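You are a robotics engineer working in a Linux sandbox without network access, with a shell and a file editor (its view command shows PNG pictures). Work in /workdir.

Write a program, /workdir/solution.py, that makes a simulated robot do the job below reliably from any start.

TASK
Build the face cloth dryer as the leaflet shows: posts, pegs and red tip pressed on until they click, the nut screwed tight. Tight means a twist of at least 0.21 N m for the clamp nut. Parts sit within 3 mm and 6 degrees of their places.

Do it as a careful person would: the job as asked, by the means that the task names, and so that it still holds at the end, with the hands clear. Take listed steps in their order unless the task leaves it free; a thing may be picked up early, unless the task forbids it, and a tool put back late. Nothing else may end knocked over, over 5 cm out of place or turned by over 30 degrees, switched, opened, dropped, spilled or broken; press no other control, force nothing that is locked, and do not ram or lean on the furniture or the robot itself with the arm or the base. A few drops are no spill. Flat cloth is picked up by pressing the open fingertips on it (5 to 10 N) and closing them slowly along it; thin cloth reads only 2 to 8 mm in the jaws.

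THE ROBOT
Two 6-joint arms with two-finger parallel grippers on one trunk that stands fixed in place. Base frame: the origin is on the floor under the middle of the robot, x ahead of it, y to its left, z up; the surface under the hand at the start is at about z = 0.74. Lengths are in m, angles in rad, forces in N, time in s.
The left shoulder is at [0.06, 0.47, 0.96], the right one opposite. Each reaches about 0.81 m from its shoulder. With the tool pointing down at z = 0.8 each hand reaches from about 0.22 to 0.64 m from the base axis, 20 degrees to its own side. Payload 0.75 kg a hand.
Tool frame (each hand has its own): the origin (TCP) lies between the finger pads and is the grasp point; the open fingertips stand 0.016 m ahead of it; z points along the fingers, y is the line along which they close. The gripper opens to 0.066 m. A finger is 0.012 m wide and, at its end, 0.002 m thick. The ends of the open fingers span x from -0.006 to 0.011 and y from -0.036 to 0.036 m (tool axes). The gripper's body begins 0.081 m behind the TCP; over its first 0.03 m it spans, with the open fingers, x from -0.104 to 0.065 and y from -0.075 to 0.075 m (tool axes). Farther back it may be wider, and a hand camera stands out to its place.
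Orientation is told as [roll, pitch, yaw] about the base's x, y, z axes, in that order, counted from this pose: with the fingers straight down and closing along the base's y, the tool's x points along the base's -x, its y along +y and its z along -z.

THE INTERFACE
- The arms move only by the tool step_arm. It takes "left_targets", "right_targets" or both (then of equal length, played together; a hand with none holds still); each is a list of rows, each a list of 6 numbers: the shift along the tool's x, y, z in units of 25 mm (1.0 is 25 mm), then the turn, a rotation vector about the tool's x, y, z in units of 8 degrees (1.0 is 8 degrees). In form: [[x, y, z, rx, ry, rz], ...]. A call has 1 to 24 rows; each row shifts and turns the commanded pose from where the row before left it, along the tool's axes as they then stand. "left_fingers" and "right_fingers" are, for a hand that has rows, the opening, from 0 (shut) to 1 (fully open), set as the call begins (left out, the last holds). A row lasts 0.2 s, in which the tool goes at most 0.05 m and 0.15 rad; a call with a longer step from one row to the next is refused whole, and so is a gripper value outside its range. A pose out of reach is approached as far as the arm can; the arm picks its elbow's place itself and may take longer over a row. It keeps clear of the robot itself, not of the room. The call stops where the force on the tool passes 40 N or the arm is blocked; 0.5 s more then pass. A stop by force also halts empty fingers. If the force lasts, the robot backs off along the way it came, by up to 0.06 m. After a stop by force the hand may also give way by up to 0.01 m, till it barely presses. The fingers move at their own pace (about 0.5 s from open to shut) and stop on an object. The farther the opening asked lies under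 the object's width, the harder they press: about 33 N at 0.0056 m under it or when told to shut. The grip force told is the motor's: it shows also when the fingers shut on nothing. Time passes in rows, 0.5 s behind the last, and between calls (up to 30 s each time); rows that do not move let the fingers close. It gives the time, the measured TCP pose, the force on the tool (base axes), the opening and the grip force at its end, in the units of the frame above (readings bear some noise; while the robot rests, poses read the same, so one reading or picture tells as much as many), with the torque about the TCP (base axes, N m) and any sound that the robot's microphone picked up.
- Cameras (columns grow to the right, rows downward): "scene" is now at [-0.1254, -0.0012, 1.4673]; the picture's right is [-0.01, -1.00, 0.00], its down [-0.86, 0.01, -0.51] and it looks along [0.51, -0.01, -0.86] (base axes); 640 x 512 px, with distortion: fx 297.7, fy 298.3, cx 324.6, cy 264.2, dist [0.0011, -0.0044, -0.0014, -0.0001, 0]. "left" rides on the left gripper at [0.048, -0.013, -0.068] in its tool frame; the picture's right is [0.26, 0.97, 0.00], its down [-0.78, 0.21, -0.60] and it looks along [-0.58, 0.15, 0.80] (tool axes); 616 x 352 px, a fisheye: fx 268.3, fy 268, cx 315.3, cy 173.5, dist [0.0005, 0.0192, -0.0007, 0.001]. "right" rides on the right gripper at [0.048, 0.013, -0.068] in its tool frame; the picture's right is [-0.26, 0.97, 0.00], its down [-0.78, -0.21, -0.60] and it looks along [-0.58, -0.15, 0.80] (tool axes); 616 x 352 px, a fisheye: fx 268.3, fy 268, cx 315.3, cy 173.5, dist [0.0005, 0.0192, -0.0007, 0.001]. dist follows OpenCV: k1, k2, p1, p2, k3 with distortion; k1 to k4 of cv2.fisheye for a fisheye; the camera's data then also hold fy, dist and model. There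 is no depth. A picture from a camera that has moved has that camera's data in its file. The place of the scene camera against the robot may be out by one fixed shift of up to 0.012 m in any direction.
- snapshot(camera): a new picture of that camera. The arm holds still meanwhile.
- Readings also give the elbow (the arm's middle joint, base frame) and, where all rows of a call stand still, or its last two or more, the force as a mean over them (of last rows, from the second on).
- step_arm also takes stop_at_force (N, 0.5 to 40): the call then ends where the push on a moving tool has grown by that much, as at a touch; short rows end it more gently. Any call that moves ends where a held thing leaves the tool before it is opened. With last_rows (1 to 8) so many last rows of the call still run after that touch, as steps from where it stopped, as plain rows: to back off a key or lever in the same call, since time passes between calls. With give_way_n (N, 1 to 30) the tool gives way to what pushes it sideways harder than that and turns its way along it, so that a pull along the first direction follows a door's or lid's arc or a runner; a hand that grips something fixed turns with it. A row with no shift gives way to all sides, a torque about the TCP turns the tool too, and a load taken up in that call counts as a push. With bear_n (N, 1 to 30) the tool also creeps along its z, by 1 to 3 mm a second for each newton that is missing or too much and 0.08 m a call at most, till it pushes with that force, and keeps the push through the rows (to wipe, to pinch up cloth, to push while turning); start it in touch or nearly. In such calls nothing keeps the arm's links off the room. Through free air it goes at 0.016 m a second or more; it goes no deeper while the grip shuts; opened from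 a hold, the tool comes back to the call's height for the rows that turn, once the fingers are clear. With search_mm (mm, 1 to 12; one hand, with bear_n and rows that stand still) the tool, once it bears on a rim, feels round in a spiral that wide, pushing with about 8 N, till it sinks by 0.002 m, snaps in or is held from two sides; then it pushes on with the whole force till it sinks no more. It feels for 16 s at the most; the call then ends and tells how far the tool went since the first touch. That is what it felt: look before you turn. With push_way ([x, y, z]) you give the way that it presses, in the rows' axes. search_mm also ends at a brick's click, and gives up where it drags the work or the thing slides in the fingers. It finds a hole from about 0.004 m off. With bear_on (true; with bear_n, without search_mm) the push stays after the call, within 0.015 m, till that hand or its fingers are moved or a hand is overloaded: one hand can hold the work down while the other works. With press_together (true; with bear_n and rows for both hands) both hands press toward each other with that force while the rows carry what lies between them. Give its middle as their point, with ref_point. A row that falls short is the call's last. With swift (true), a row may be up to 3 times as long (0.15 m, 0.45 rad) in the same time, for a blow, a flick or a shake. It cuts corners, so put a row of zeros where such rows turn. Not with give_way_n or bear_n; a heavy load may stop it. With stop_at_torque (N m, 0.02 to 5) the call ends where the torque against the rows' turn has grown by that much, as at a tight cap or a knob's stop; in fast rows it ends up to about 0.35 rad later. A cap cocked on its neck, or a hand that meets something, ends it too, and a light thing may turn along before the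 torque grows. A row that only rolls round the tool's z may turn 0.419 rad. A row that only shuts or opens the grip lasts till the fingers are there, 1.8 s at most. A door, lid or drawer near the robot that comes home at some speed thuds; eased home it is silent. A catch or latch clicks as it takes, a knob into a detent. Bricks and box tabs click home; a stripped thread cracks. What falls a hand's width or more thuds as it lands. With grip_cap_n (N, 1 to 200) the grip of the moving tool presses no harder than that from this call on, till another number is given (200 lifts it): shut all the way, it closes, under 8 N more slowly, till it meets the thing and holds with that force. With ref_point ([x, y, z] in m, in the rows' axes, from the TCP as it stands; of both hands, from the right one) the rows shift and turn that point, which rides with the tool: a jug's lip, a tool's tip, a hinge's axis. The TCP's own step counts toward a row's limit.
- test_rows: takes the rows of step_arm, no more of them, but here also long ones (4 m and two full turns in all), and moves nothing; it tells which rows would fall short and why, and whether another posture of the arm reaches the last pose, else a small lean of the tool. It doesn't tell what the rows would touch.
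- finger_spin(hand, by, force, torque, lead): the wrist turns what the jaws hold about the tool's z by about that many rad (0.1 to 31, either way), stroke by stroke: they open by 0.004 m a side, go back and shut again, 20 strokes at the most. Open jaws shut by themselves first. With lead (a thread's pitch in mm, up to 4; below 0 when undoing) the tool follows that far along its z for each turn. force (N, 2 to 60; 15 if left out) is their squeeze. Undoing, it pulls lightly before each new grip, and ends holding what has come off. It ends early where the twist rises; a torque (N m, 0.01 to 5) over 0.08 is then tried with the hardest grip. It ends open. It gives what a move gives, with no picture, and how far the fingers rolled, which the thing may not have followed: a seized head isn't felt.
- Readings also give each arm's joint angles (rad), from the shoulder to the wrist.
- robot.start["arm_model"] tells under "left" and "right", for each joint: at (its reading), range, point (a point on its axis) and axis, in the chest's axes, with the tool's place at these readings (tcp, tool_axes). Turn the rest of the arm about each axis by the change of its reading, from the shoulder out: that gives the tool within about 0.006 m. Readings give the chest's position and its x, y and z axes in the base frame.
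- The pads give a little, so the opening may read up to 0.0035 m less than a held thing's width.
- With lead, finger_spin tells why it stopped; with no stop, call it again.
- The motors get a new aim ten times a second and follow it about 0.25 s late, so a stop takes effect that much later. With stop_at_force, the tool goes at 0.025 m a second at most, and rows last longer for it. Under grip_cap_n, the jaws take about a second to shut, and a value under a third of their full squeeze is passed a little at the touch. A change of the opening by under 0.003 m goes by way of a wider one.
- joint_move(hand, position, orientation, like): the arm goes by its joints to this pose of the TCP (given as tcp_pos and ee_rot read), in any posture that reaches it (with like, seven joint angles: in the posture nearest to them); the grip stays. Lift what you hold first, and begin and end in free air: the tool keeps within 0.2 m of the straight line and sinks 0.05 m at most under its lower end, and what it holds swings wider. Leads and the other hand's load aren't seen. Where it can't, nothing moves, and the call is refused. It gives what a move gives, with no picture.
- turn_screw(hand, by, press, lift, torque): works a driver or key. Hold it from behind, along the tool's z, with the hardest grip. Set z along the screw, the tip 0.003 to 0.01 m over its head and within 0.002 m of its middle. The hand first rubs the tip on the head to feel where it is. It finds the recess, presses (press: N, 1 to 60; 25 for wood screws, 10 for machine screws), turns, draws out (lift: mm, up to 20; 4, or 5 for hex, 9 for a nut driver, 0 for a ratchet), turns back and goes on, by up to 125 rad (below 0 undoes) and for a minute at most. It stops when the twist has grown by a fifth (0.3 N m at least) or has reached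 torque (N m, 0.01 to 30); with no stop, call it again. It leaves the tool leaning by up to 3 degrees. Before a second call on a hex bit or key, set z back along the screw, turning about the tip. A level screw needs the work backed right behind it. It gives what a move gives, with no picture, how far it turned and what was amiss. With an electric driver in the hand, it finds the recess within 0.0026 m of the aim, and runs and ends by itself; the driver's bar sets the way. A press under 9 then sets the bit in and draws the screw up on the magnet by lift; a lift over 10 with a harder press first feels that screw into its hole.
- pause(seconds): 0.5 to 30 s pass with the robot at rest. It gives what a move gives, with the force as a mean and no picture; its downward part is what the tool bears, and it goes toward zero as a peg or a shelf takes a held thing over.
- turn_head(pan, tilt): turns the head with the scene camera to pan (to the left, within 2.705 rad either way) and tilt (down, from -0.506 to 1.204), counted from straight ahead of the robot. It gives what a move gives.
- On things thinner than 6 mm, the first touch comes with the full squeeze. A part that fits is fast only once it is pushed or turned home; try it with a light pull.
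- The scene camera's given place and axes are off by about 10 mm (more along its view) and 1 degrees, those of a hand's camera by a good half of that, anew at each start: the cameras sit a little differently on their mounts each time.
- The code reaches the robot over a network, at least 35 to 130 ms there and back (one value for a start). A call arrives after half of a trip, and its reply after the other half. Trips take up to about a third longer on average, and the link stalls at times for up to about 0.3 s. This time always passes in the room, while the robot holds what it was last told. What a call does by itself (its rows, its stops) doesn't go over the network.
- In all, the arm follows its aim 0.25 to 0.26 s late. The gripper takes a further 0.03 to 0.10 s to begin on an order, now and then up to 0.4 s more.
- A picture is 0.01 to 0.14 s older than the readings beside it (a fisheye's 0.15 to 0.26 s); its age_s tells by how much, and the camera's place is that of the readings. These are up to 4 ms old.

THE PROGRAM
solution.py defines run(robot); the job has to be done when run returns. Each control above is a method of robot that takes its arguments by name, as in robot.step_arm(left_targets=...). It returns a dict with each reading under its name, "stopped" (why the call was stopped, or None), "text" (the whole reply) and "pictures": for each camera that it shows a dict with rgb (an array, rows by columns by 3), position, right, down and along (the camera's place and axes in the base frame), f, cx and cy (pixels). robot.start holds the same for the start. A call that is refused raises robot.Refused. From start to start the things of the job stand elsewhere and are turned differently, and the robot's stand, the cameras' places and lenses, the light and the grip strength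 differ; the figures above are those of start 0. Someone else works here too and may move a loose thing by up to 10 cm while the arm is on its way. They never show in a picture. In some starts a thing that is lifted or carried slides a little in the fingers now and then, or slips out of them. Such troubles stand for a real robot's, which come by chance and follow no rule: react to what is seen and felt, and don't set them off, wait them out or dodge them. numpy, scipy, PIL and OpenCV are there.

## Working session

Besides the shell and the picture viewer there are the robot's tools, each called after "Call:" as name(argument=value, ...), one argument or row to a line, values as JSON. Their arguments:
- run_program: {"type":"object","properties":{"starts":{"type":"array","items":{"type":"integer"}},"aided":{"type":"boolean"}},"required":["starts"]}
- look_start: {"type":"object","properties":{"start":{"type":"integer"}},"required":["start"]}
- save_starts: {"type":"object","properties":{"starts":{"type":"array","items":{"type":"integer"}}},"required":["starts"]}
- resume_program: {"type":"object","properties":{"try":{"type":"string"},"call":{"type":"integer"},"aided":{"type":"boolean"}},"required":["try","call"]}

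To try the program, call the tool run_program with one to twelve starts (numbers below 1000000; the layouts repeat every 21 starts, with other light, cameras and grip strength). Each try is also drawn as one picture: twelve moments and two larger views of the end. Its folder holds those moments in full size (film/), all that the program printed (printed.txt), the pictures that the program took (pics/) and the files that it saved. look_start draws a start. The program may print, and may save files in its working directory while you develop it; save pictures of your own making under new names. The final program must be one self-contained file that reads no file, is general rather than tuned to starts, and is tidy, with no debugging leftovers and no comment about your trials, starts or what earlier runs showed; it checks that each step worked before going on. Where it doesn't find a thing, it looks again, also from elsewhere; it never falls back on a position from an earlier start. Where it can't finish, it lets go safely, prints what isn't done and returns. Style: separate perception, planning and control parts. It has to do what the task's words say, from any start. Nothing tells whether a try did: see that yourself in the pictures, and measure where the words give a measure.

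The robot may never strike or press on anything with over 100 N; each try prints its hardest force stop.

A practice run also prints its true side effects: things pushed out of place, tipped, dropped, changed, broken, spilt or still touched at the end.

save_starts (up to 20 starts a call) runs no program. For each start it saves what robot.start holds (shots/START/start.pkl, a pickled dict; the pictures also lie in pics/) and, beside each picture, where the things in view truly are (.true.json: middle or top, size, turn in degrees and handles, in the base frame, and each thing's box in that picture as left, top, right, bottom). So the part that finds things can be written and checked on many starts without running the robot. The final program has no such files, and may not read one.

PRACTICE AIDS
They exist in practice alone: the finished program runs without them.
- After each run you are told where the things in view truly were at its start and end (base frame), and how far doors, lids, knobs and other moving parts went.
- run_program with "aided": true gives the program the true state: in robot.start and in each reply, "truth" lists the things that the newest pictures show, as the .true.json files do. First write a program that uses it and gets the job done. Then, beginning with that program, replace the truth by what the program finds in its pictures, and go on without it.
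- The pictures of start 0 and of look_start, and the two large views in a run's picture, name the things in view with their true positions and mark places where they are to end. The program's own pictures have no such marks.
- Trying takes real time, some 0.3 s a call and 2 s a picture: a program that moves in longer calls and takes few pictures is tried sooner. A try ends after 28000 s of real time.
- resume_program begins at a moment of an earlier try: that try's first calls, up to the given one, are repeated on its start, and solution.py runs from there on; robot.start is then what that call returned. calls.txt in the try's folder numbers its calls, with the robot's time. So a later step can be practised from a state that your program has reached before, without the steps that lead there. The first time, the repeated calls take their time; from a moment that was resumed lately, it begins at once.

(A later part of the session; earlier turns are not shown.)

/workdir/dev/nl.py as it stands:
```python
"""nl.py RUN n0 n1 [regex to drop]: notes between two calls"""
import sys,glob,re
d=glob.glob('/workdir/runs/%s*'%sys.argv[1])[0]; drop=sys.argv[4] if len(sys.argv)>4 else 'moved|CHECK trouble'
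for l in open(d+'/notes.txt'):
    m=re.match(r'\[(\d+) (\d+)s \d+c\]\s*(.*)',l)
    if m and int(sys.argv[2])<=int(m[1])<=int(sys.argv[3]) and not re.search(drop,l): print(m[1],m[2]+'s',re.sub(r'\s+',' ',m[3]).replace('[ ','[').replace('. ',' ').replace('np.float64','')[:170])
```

View /workdir/v/a.png

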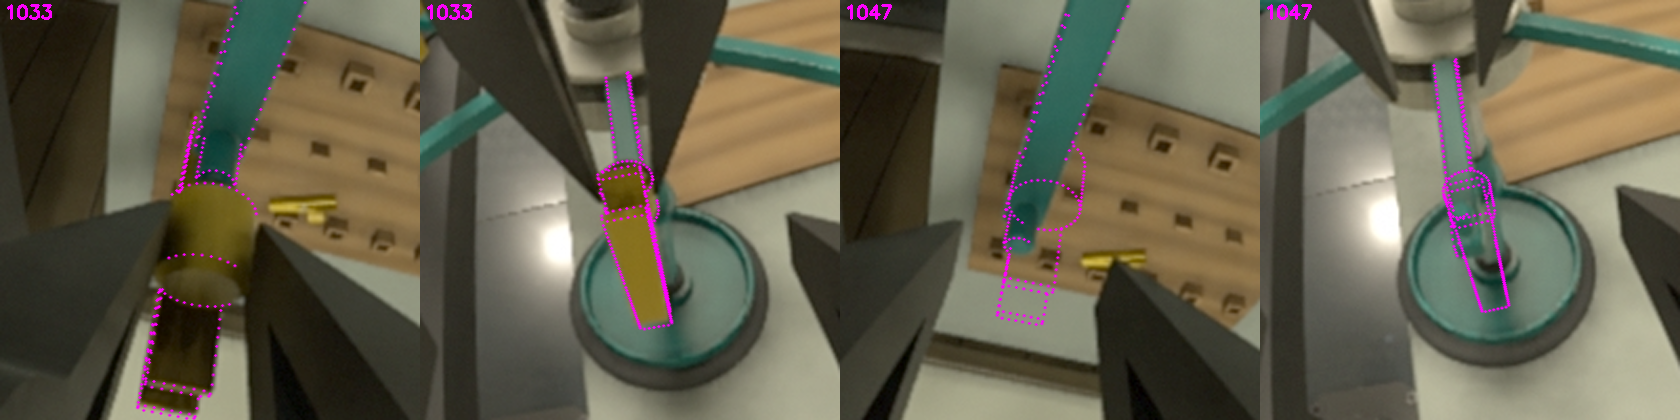

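```bash
cd /workdir/dev; python - <<'EOF'
import glob,re
for d in sorted(glob.glob('/workdir/runs/02[679]*')):
    L=open(d+'/notes.txt').read().splitlines(); last=[]
    for l in L:
        if ' push ' in l: last.append(l)
        if 'RESULT peg' in l and last:
            f=lambda l:(re.search(r'push +(\d+)',l).group(1),re.sub(r'\s+',' ',l[l.rindex('['):]).replace('[ ','[').strip('[]').split()[:3])
            print(d[-11:],l.split()[0],' | '.join('%sN %s'%(a,','.join(b)) for a,b in map(f,last[-3:])),'=>',re.sub(r'\s+',' ',l[l.rindex('['):])); 
        if 'RESULT' in l: last=[]
EOF
```

```text
/026_start4 [691 4N -0.8,-0.1,4.4 | 4N -0.4,-0.3,-1.1 => [-0.1 0.6 -0.4 -0.9 -0.2 1.4]
/026_start4 [758 4N 0.2,-1.3,4.5 | 4N 0.6,-1.2,-1.5 => [-1.9 -0.7 0.1 -0.4 0.5 -0.8]
/026_start5 [642 4N 1.5,0.8,5.5 | 4N 1.8,0.3,-0.2 => [-0. -0.2 0. 0.3 0.2 0.1]
/026_start5 [678 4N 0.7,1.,4.9 | 4N 1.4,1.4,-0.7 => [-1.3 0.1 -0.5 -0.4 -0.9 -1.9]
/026_start6 [594 4N 0.8,2.,4.8 | 4N 1.,1.7,-0.4 => [ 0.2 0.4 -0.3 -1.8 0. -0.4]
/026_start6 [637 4N -0.3,0.6,6.3 | 4N 0.8,0.1,-0.9 => [ 0.9 -0.4 -0.1 -0.8 -0.4 -0.1]
/027_start3 [1092 4N 0.9,2.8,3.8 | 4N 1.2,3.6,1.5 | 8N 1.5,3.5,-2.8 => [-0.2 0.5 0.7 0.6 -0.7 -2.4]
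/027_start3 [1126 4N 1.8,0.,3.5 | 4N 2.2,-0.,-0.5 => [ 0.2 0.7 0.2 -0.4 -0.2 0.4]
/027_start3 [1154 4N 0.9,-0.7,4.8 | 4N 1.2,-1.5,-2. => [-0.1 0. -0.3 -0.5 -0.3 2.7]
/027_start3 [1210 4N 0.5,-0.2,6.5 | 4N 1.,0.3,-0.1 => [ 0.1 -0.1 0.1 -0.1 -0.4 -0. ]
/027_start3 [1274 13N 0.8,1.9,0.9 | 19N 2.,2.,-0.3 | 26N 3.5,2.7,-1.9 => [-0.4 0.6 2.2 -2. 1.4 -0.1]
/027_start3 [1300 13N 1.9,1.,-1.5 | 19N 3.,1.7,-2.5 | 26N 4.6,2.7,-4.3 => [-0.3 0.5 1.8 -1.3 0.4 -0.2]
/027_start3 [1313 4N 1.1,0.2,0.4 | 8N 1.5,0.,-0.5 | 13N 2.3,1.9,-1.4 => [-0.3 0.6 1.2 -1.6 1. -0.5]
/027_start3 [1372 4N -2.2,0.1,6.5 | 4N -2.,-0.1,-1.2 => [ 0.2 0.1 -1.2 0.8 -0.1 1.1]
/027_start7 [893 4N -0.2,0.5,9.9 | 8N 1.8,-1.8,5.7 | 4N 1.,-1.5,-0.6 => [ 0.9 -1.1 -0.8 1.7 0.8 -1.4]
/027_start7 [927 4N 1.6,0.4,4. | 4N 2.,-0.,-2.4 => [ 0. -0.1 -0.3 -0.5 -0.5 -0.1]
/027_start7 [977 4N 2.5,-3.5,2.6 | 4N 2.9,-3.1,-2.6 => [ 3.2 -0.7 -5.3 -2.1 -0.9 2.5]
/027_start7 [1030 4N 0.7,-1.1,4.9 | 4N 0.9,-0.4,-1.3 | 8N 1.4,-1.6,-4.6 => [-0.3 1. -1.7 -0.2 -0.7 1.4]
/027_start7 [1084 4N 1.4,-2.4,4.1 | 4N 2.1,-2.3,-1.5 => [ 1.1 -0.9 -1.5 -0.1 -0.4 -0.9]
/027_start7 [1149 4N 0.1,-3.1,4.2 | 4N 0.8,-3.4,-0.8 => [ 0.2 -0.7 -0.4 -1. -0.4 1.1]
029_start10 [997 4N 0.9,-0.8,3.8 | 4N 1.1,-1.4,-1.9 => [-0. -0.2 -0.4 -0.2 -0.4 1.5]
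029_start10 [1045 4N 1.2,-1.,3.6 | 4N 1.2,-1.4,-0.3 => [-0.2 0.8 1.2 0.2 0.2 -0.8]
029_start10 [1074 4N 1.,1.2,4.1 | 4N 2.2,0.5,-1.7 => [ 0.1 0.7 -0.1 -0.9 0.1 0.6]
029_start10 [1130 4N 0.2,-0.6,6.3 | 4N 0.5,0.1,0.2 => [-2.9 -0.6 0.6 -2.4 0.3 0.2]
029_start10 [1189 4N 0.,-1.,5.5 | 4N 1.,-1.2,0.9 | 8N 1.8,-1.9,-1.8 => [-0.1 -0.6 -0.7 -0.1 -0.3 -0.2]
029_start10 [1246 4N -0.4,-2.2,4.8 | 4N 0.2,-1.1,-0.5 => [ 0.9 0.3 0.3 -0.8 -1.5 1.4]
029_start13 [887 4N 0.6,0.4,3.1 | 4N 1.5,0.,-3.5 => [ 0. -0.1 -0.6 -0.4 -0.1 -0.5]
029_start13 [932 8N -0.2,0.,2.8 | 4N -0.1,-0.8,-0.7 | 8N 0.5,-0.2,-3.2 => [-3.8 -0.6 -1.2 1.7 0.4 -0.9]
029_start13 [961 4N 1.2,0.6,4.7 | 4N 1.3,-0.,-1.1 => [-0.1 0. -0.3 -1.2 0.3 0.9]
029_start13 [1000 4N 1.2,2.2,4.5 | 4N 1.3,3.5,1. | 8N 1.4,4.6,-2.2 => [0. 0. 0. 0. 0. 0.]
029_start13 [1047 4N -1.,-1.,2.6 | 8N -4.2,-0.1,-6.9 | 13N -3.8,-0.5,-9.5 => [0. 0. 0. 0. 0. 0.]
029_start13 [1091 8N 1.1,1.2,4.3 | 4N 1.3,0.9,1.7 | 8N 1.5,1.8,-1. => [-0.1 0. 1.8 1. 0.1 0.2]
029_start14 [907 4N 0.9,-0.7,5.7 | 4N 1.,-2.1,-0.4 => [ 0.2 -0.5 0.2 -0.6 -0.3 0.1]
029_start14 [1085 26N 2.7,-2.6,-8. | 4N 0.9,0.1,16.6 | 4N 0.6,0.4,16.4 => [0. 0. 0. 0. 0. 0.]
029_start14 [1127 4N 0.5,0.,4.2 | 4N 1.1,-0.3,-1.8 => [-0.7 -0.5 -0.5 1.5 0.5 0.1]
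029_start14 [1170 4N -0.4,-0.9,5.9 | 4N -1.3,-0.6,2.1 | 8N 0.3,-0.9,-0.6 => [-0.4 0.7 -0.3 -0.3 -0.8 0. ]
029_start14 [1241 4N 1.5,1.7,2.8 | 4N 1.5,0.8,-2.5 => [ 0.3 0.6 -0.6 0.4 -0.7 -0.5]
```

```bash
cd /workdir/dev; python nl.py 029_start14 835 850 'moved|CHECK trouble|fits'; echo; python nl.py 029_start14 912 1112 'moved|CHECK trouble|fits|board'
```

```text
835 1304s touch [0.5 -0.1 6.7 0.4 -0.1 0 ]
836 1307s push 4 [0.8 -0.5 -0.2 0.2 -1 -0.1]
837 1310s push 4 [1.1 -0 -0.7 0 -0.2 0.1]
838 1313s step_arm ['heard: snap']
838 1313s push 8 [0.9 -0.3 -2 0.1 -0.3 0.2]
843 1316s joint [0.73 0.73] [-0.4 -0.9 -0.4 -0.5 0.1 -0.1] astray [0.2 -0 -1.6 0.2 1 1.1]
843 1316s RESULT red tip clicks 1 [0.2 -0 -1.6 0.2 1 1.1]
843 1316s CHECK redtip1
843 1316s pick peg 0.14 right [[0.03, 0.05], [0.03, 0.05], [0.03, 0.05]]
845 1324s look peg 0.45 [-7.6 -0 1.8 3.1 0.1 -35.3]
845 1324s !! trying again: the peg is not where it was seen
848 1331s board board 0.0010118824719682618 ((0.9476429446582626), 397) ((0.9459947283404041), 397)
848 1331s board rack 0.004917236738919195 ((0.8264023941138818), 1449) ((0.6521452528718303), 1449)
848 1331s search ['peg'] [0.251 -0.52 ] [0.498 -0.24 ]

914 1457s grip peg right miss [0.7 -0.1 -0.7] width 9.0/9.8
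915 1459s direct inf handover 0.96
922 1477s meet peg 0.75 [-0.6 8.6 -11.7 -29.2 -13.7 -9.4]
922 1477s direct inf handover 0.96
927 1487s meet peg 0.72 [-1.7 -0.6 -0.9 0.6 -0.8 -0.1]
932 1494s grip peg left miss [0.4 1.4 -0.4] width 14.1/14.9
934 1496s direct 0.03 handover inf
938 1508s !! a view is left out: there is no free way for the right arm
942 1545s crown 0.66 [1.1 -0 -0.9 -0.2 -0.1 0.1]
942 1545s joint [0.65 0.75] [3.4 -0.3 0.3 0.7 0.7 1.1] astray [5.9 0.4 31.3 0.8 1.1 -0.7]
945 1548s joint [0.71 0.7 ] [-0.6 0.1 0.7 0.6 0.7 0.4] astray [0.7 -1.4 17.4 0.5 0.7 -0.2]
947 1551s hover [0.5 -0.2 14.4 0.2 0.4 -0.3] [0 0.]
948 1552s touch [0.1 0.3 11.7 -0.1 0.1 -0 ]
949 1555s push 4 [0.1 -0.8 5.5 -0.2 -0.4 0 ]
950 1558s push 4 [0.7 -0 3.7 0.6 0.3 -0.2]
951 1561s push 4 [0.7 -0.3 3.6 0.6 0.3 0.2]
952 1564s push 8 [0.5 -2.2 1.6 0.5 0.2 0.1]
953 1567s push 13 [-1.1 -2.9 -3.7 -0.4 -0.4 0.2]
954 1570s push 19 [0.7 -3.6 -6.5 -0.6 -0.8 0.2]
955 1573s push 26 [2.7 -2.6 -8 -0.8 -1 -0 ]
958 1574s joint [0.22 0.64] [-3.8 1.4 0.9 0.1 -0.5 -0.7] astray [0.9 -3.4 -5.1 -0.6 -0.8 0.1]
958 1574s joint [0.38 0.52] [-2.6 1.2 1.1 0.2 -0.4 -0.5] astray [0.9 -3.4 -5.1 -0.6 -0.8 0.1]
958 1574s !! the peg and the arm are not seen as expected
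962 1580s joint [0.28 0.52] [-0.1 -0.2 1.9 -0.2 -0.2 -1.7] astray [0.9 -3.4 -5.1 -0.6 -0.8 0.1]
962 1580s joint [0.38 0.46] [0.6 -0 0.3 -0.3 -0.3 -1.6] astray [-0 0 1.1 0 0 0 ]
962 1580s joint [0.38 0.48] [0.5 -0.1 0.8 -0.2 -0.3 -1.7] astray [-0 0 6.5 0 0 0 ]
962 1580s joint [0.36 0.48] [0.6 -0.2 0.9 -0.2 -0.3 -1.7] astray [-0 0 10.9 0 0 0 ]
962 1580s !! trying again: the peg is not on its seat
966 1594s search ['peg'] [0.251 -0.047] [0.36 0.233]
980 1627s search ['peg'] [0.251 -0.604] [0.738 0.58 ]
1009 1690s pick peg 1.36 right [[0.04, 0.04], [0.04, 0.04], [0.04, 0.04]]
1012 1697s look peg 0.83 [0.1 1.1 -0.5 0.6 -0.6 -1.1]
1017 1703s grip peg right miss [0.4 -0.3 -0.9] width 10.4/11.0
1018 1705s direct inf handover 0.96
1023 1715s meet peg 0.69 [-2.4 -0.7 0.4 -0.7 -0.3 -0.9]
1027 1720s grip peg left miss [-0 1 -0.9] width 14.0/14.9
1029 1723s direct 0.03 handover inf
1038 1741s crown 0.56 [-1.3 0.4 -0.2 0.2 0.3 0.2]
1038 1741s joint [0.5 0.47] [-3.4 0.7 -1.9 -0.1 -2.4 -0.2] astray [-5.3 -2.6 40.5 -0.2 -11.1 6.8]
1041 1744s joint [0.4 0.4] [-2.8 -1.2 1.1 0.3 -1 1.6] astray [-1.9 -2.6 22.9 0.7 0.2 0.2]
1041 1744s joint [0.39 0.4 ] [-2.7 -1.2 1.1 0.2 -1 1.5] astray [-1.9 -2.6 22.9 0.7 0.2 0.2]
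1042 1747s !! trying again: the peg and the arm are not seen as expected
1042 1747s direct 0.06 handover 1.88
1046 1757s !! a view is left out: there is no free way for the right arm
1049 1792s crown 0.61 [1.9 -0.6 -0.5 -0.1 -0.7 0 ]
1049 1792s joint [0.53 0.39] [-0.2 -0.2 1.8 -0.1 -0 1.4] astray [-1.5 -0.6 33 0.2 -0.6 -0 ]
1049 1792s joint [0.54 0.38] [0.8 -0.4 1.1 -0 -0.1 1.3] astray [-1.5 -0.6 33 0.2 -0.6 -0 ]
1049 1792s !! trying again: the peg and the arm are not seen as expected
1060 1819s pick peg 0.11 left [[0.05, 0.04], [0.05, 0.04], [0.05, 0.04]]
1062 1825s look peg 0.69 [-0.1 -0.6 0 -0.6 -0.2 -1.5]
1067 1831s grip peg left miss [-0.7 -1.1 0.1] width 14.0/14.9
1068 1832s direct 0.04 handover 1.89
1071 1846s !! a view is left out: there is no free way for the right arm
1071 1846s !! a view is left out: there is no free way for the right arm
1071 1846s !! a view is left out: there is no free way for the right arm
1072 1846s crown 0.55 [-0.3 0.3 0.7 -0 0.1 0.1]
1072 1846s joint [0.71 0.42] [-0.5 0.6 -0.6 0.3 -0.2 0.8] astray [1.3 -3.4 33.6 0.7 0.5 -2.9]
1074 1877s joint [0.71 0.41] [-0.8 -0.2 -1.2 -0.3 -0.1 0.8] astray [0.2 -2.8 23.6 0.1 0.1 -1.1]
1075 1878s joint_move ['heard: snap']
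1078 1881s hover [0.7 -0 18 0.2 -0.2 0.2] [0 0.]
1079 1882s touch [1 1.1 17.3 0.9 0.3 0.1]
1080 1885s push 4 [0.9 0.1 16.6 1 0.7 -0.2]
1081 1888s push 4 [0.6 0.4 16.4 0.9 0.5 -0 ]
1083 1890s step_arm ['heard: thud, thud']
1084 1892s step_arm ['heard: thud']
1085 1892s joint [0.32 0.58] [-0.2 -1.3 0.1 0.1 -0 2.3] astray [-0.1 0.5 17.4 1 0.8 -0 ]
1085 1892s joint [0.34 0.54] [-0.9 -1.6 0.6 -0.1 0.3 1.8] astray [-0 0 1.1 0 0 0 ]
1085 1892s joint [0.37 0.61] [-0.2 -1.3 0.1 0.1 -0 2.3] astray [-0 0 6.5 0 0 0 ]
1085 1892s joint [0.31 0.57] [-0.2 -1.3 0.1 0.1 -0 2.3] astray [-0 0 10.9 0 0 0 ]
1085 1892s RESULT peg clicks 1 [0 0 0 0 0 0.]
1085 1892s CHECK peg2
1085 1892s pick peg 1.43 right [[0.08, 0.04], [0.08, 0.04], [0.08, 0.04]]
1087 1898s look peg 0.76 [0.6 2 -0.3 1.3 0.8 -0.4]
1092 1904s grip peg right miss [-0.7 1.1 1.3] width 9.2/9.8
1093 1906s direct inf handover 1.00
1100 1922s meet peg 0.65 [-3.2 3.3 0.6 0.9 0.3 0.2]
1107 1929s grip peg left miss [0.7 1.7 0.4] width 14.0/14.9
1109 1932s direct 0.07 handover inf
```

```bash
cd /workdir/dev; python fv.py 029_start14 945 958 962 1041 z=400 w=170
```

```text
(no output)
```

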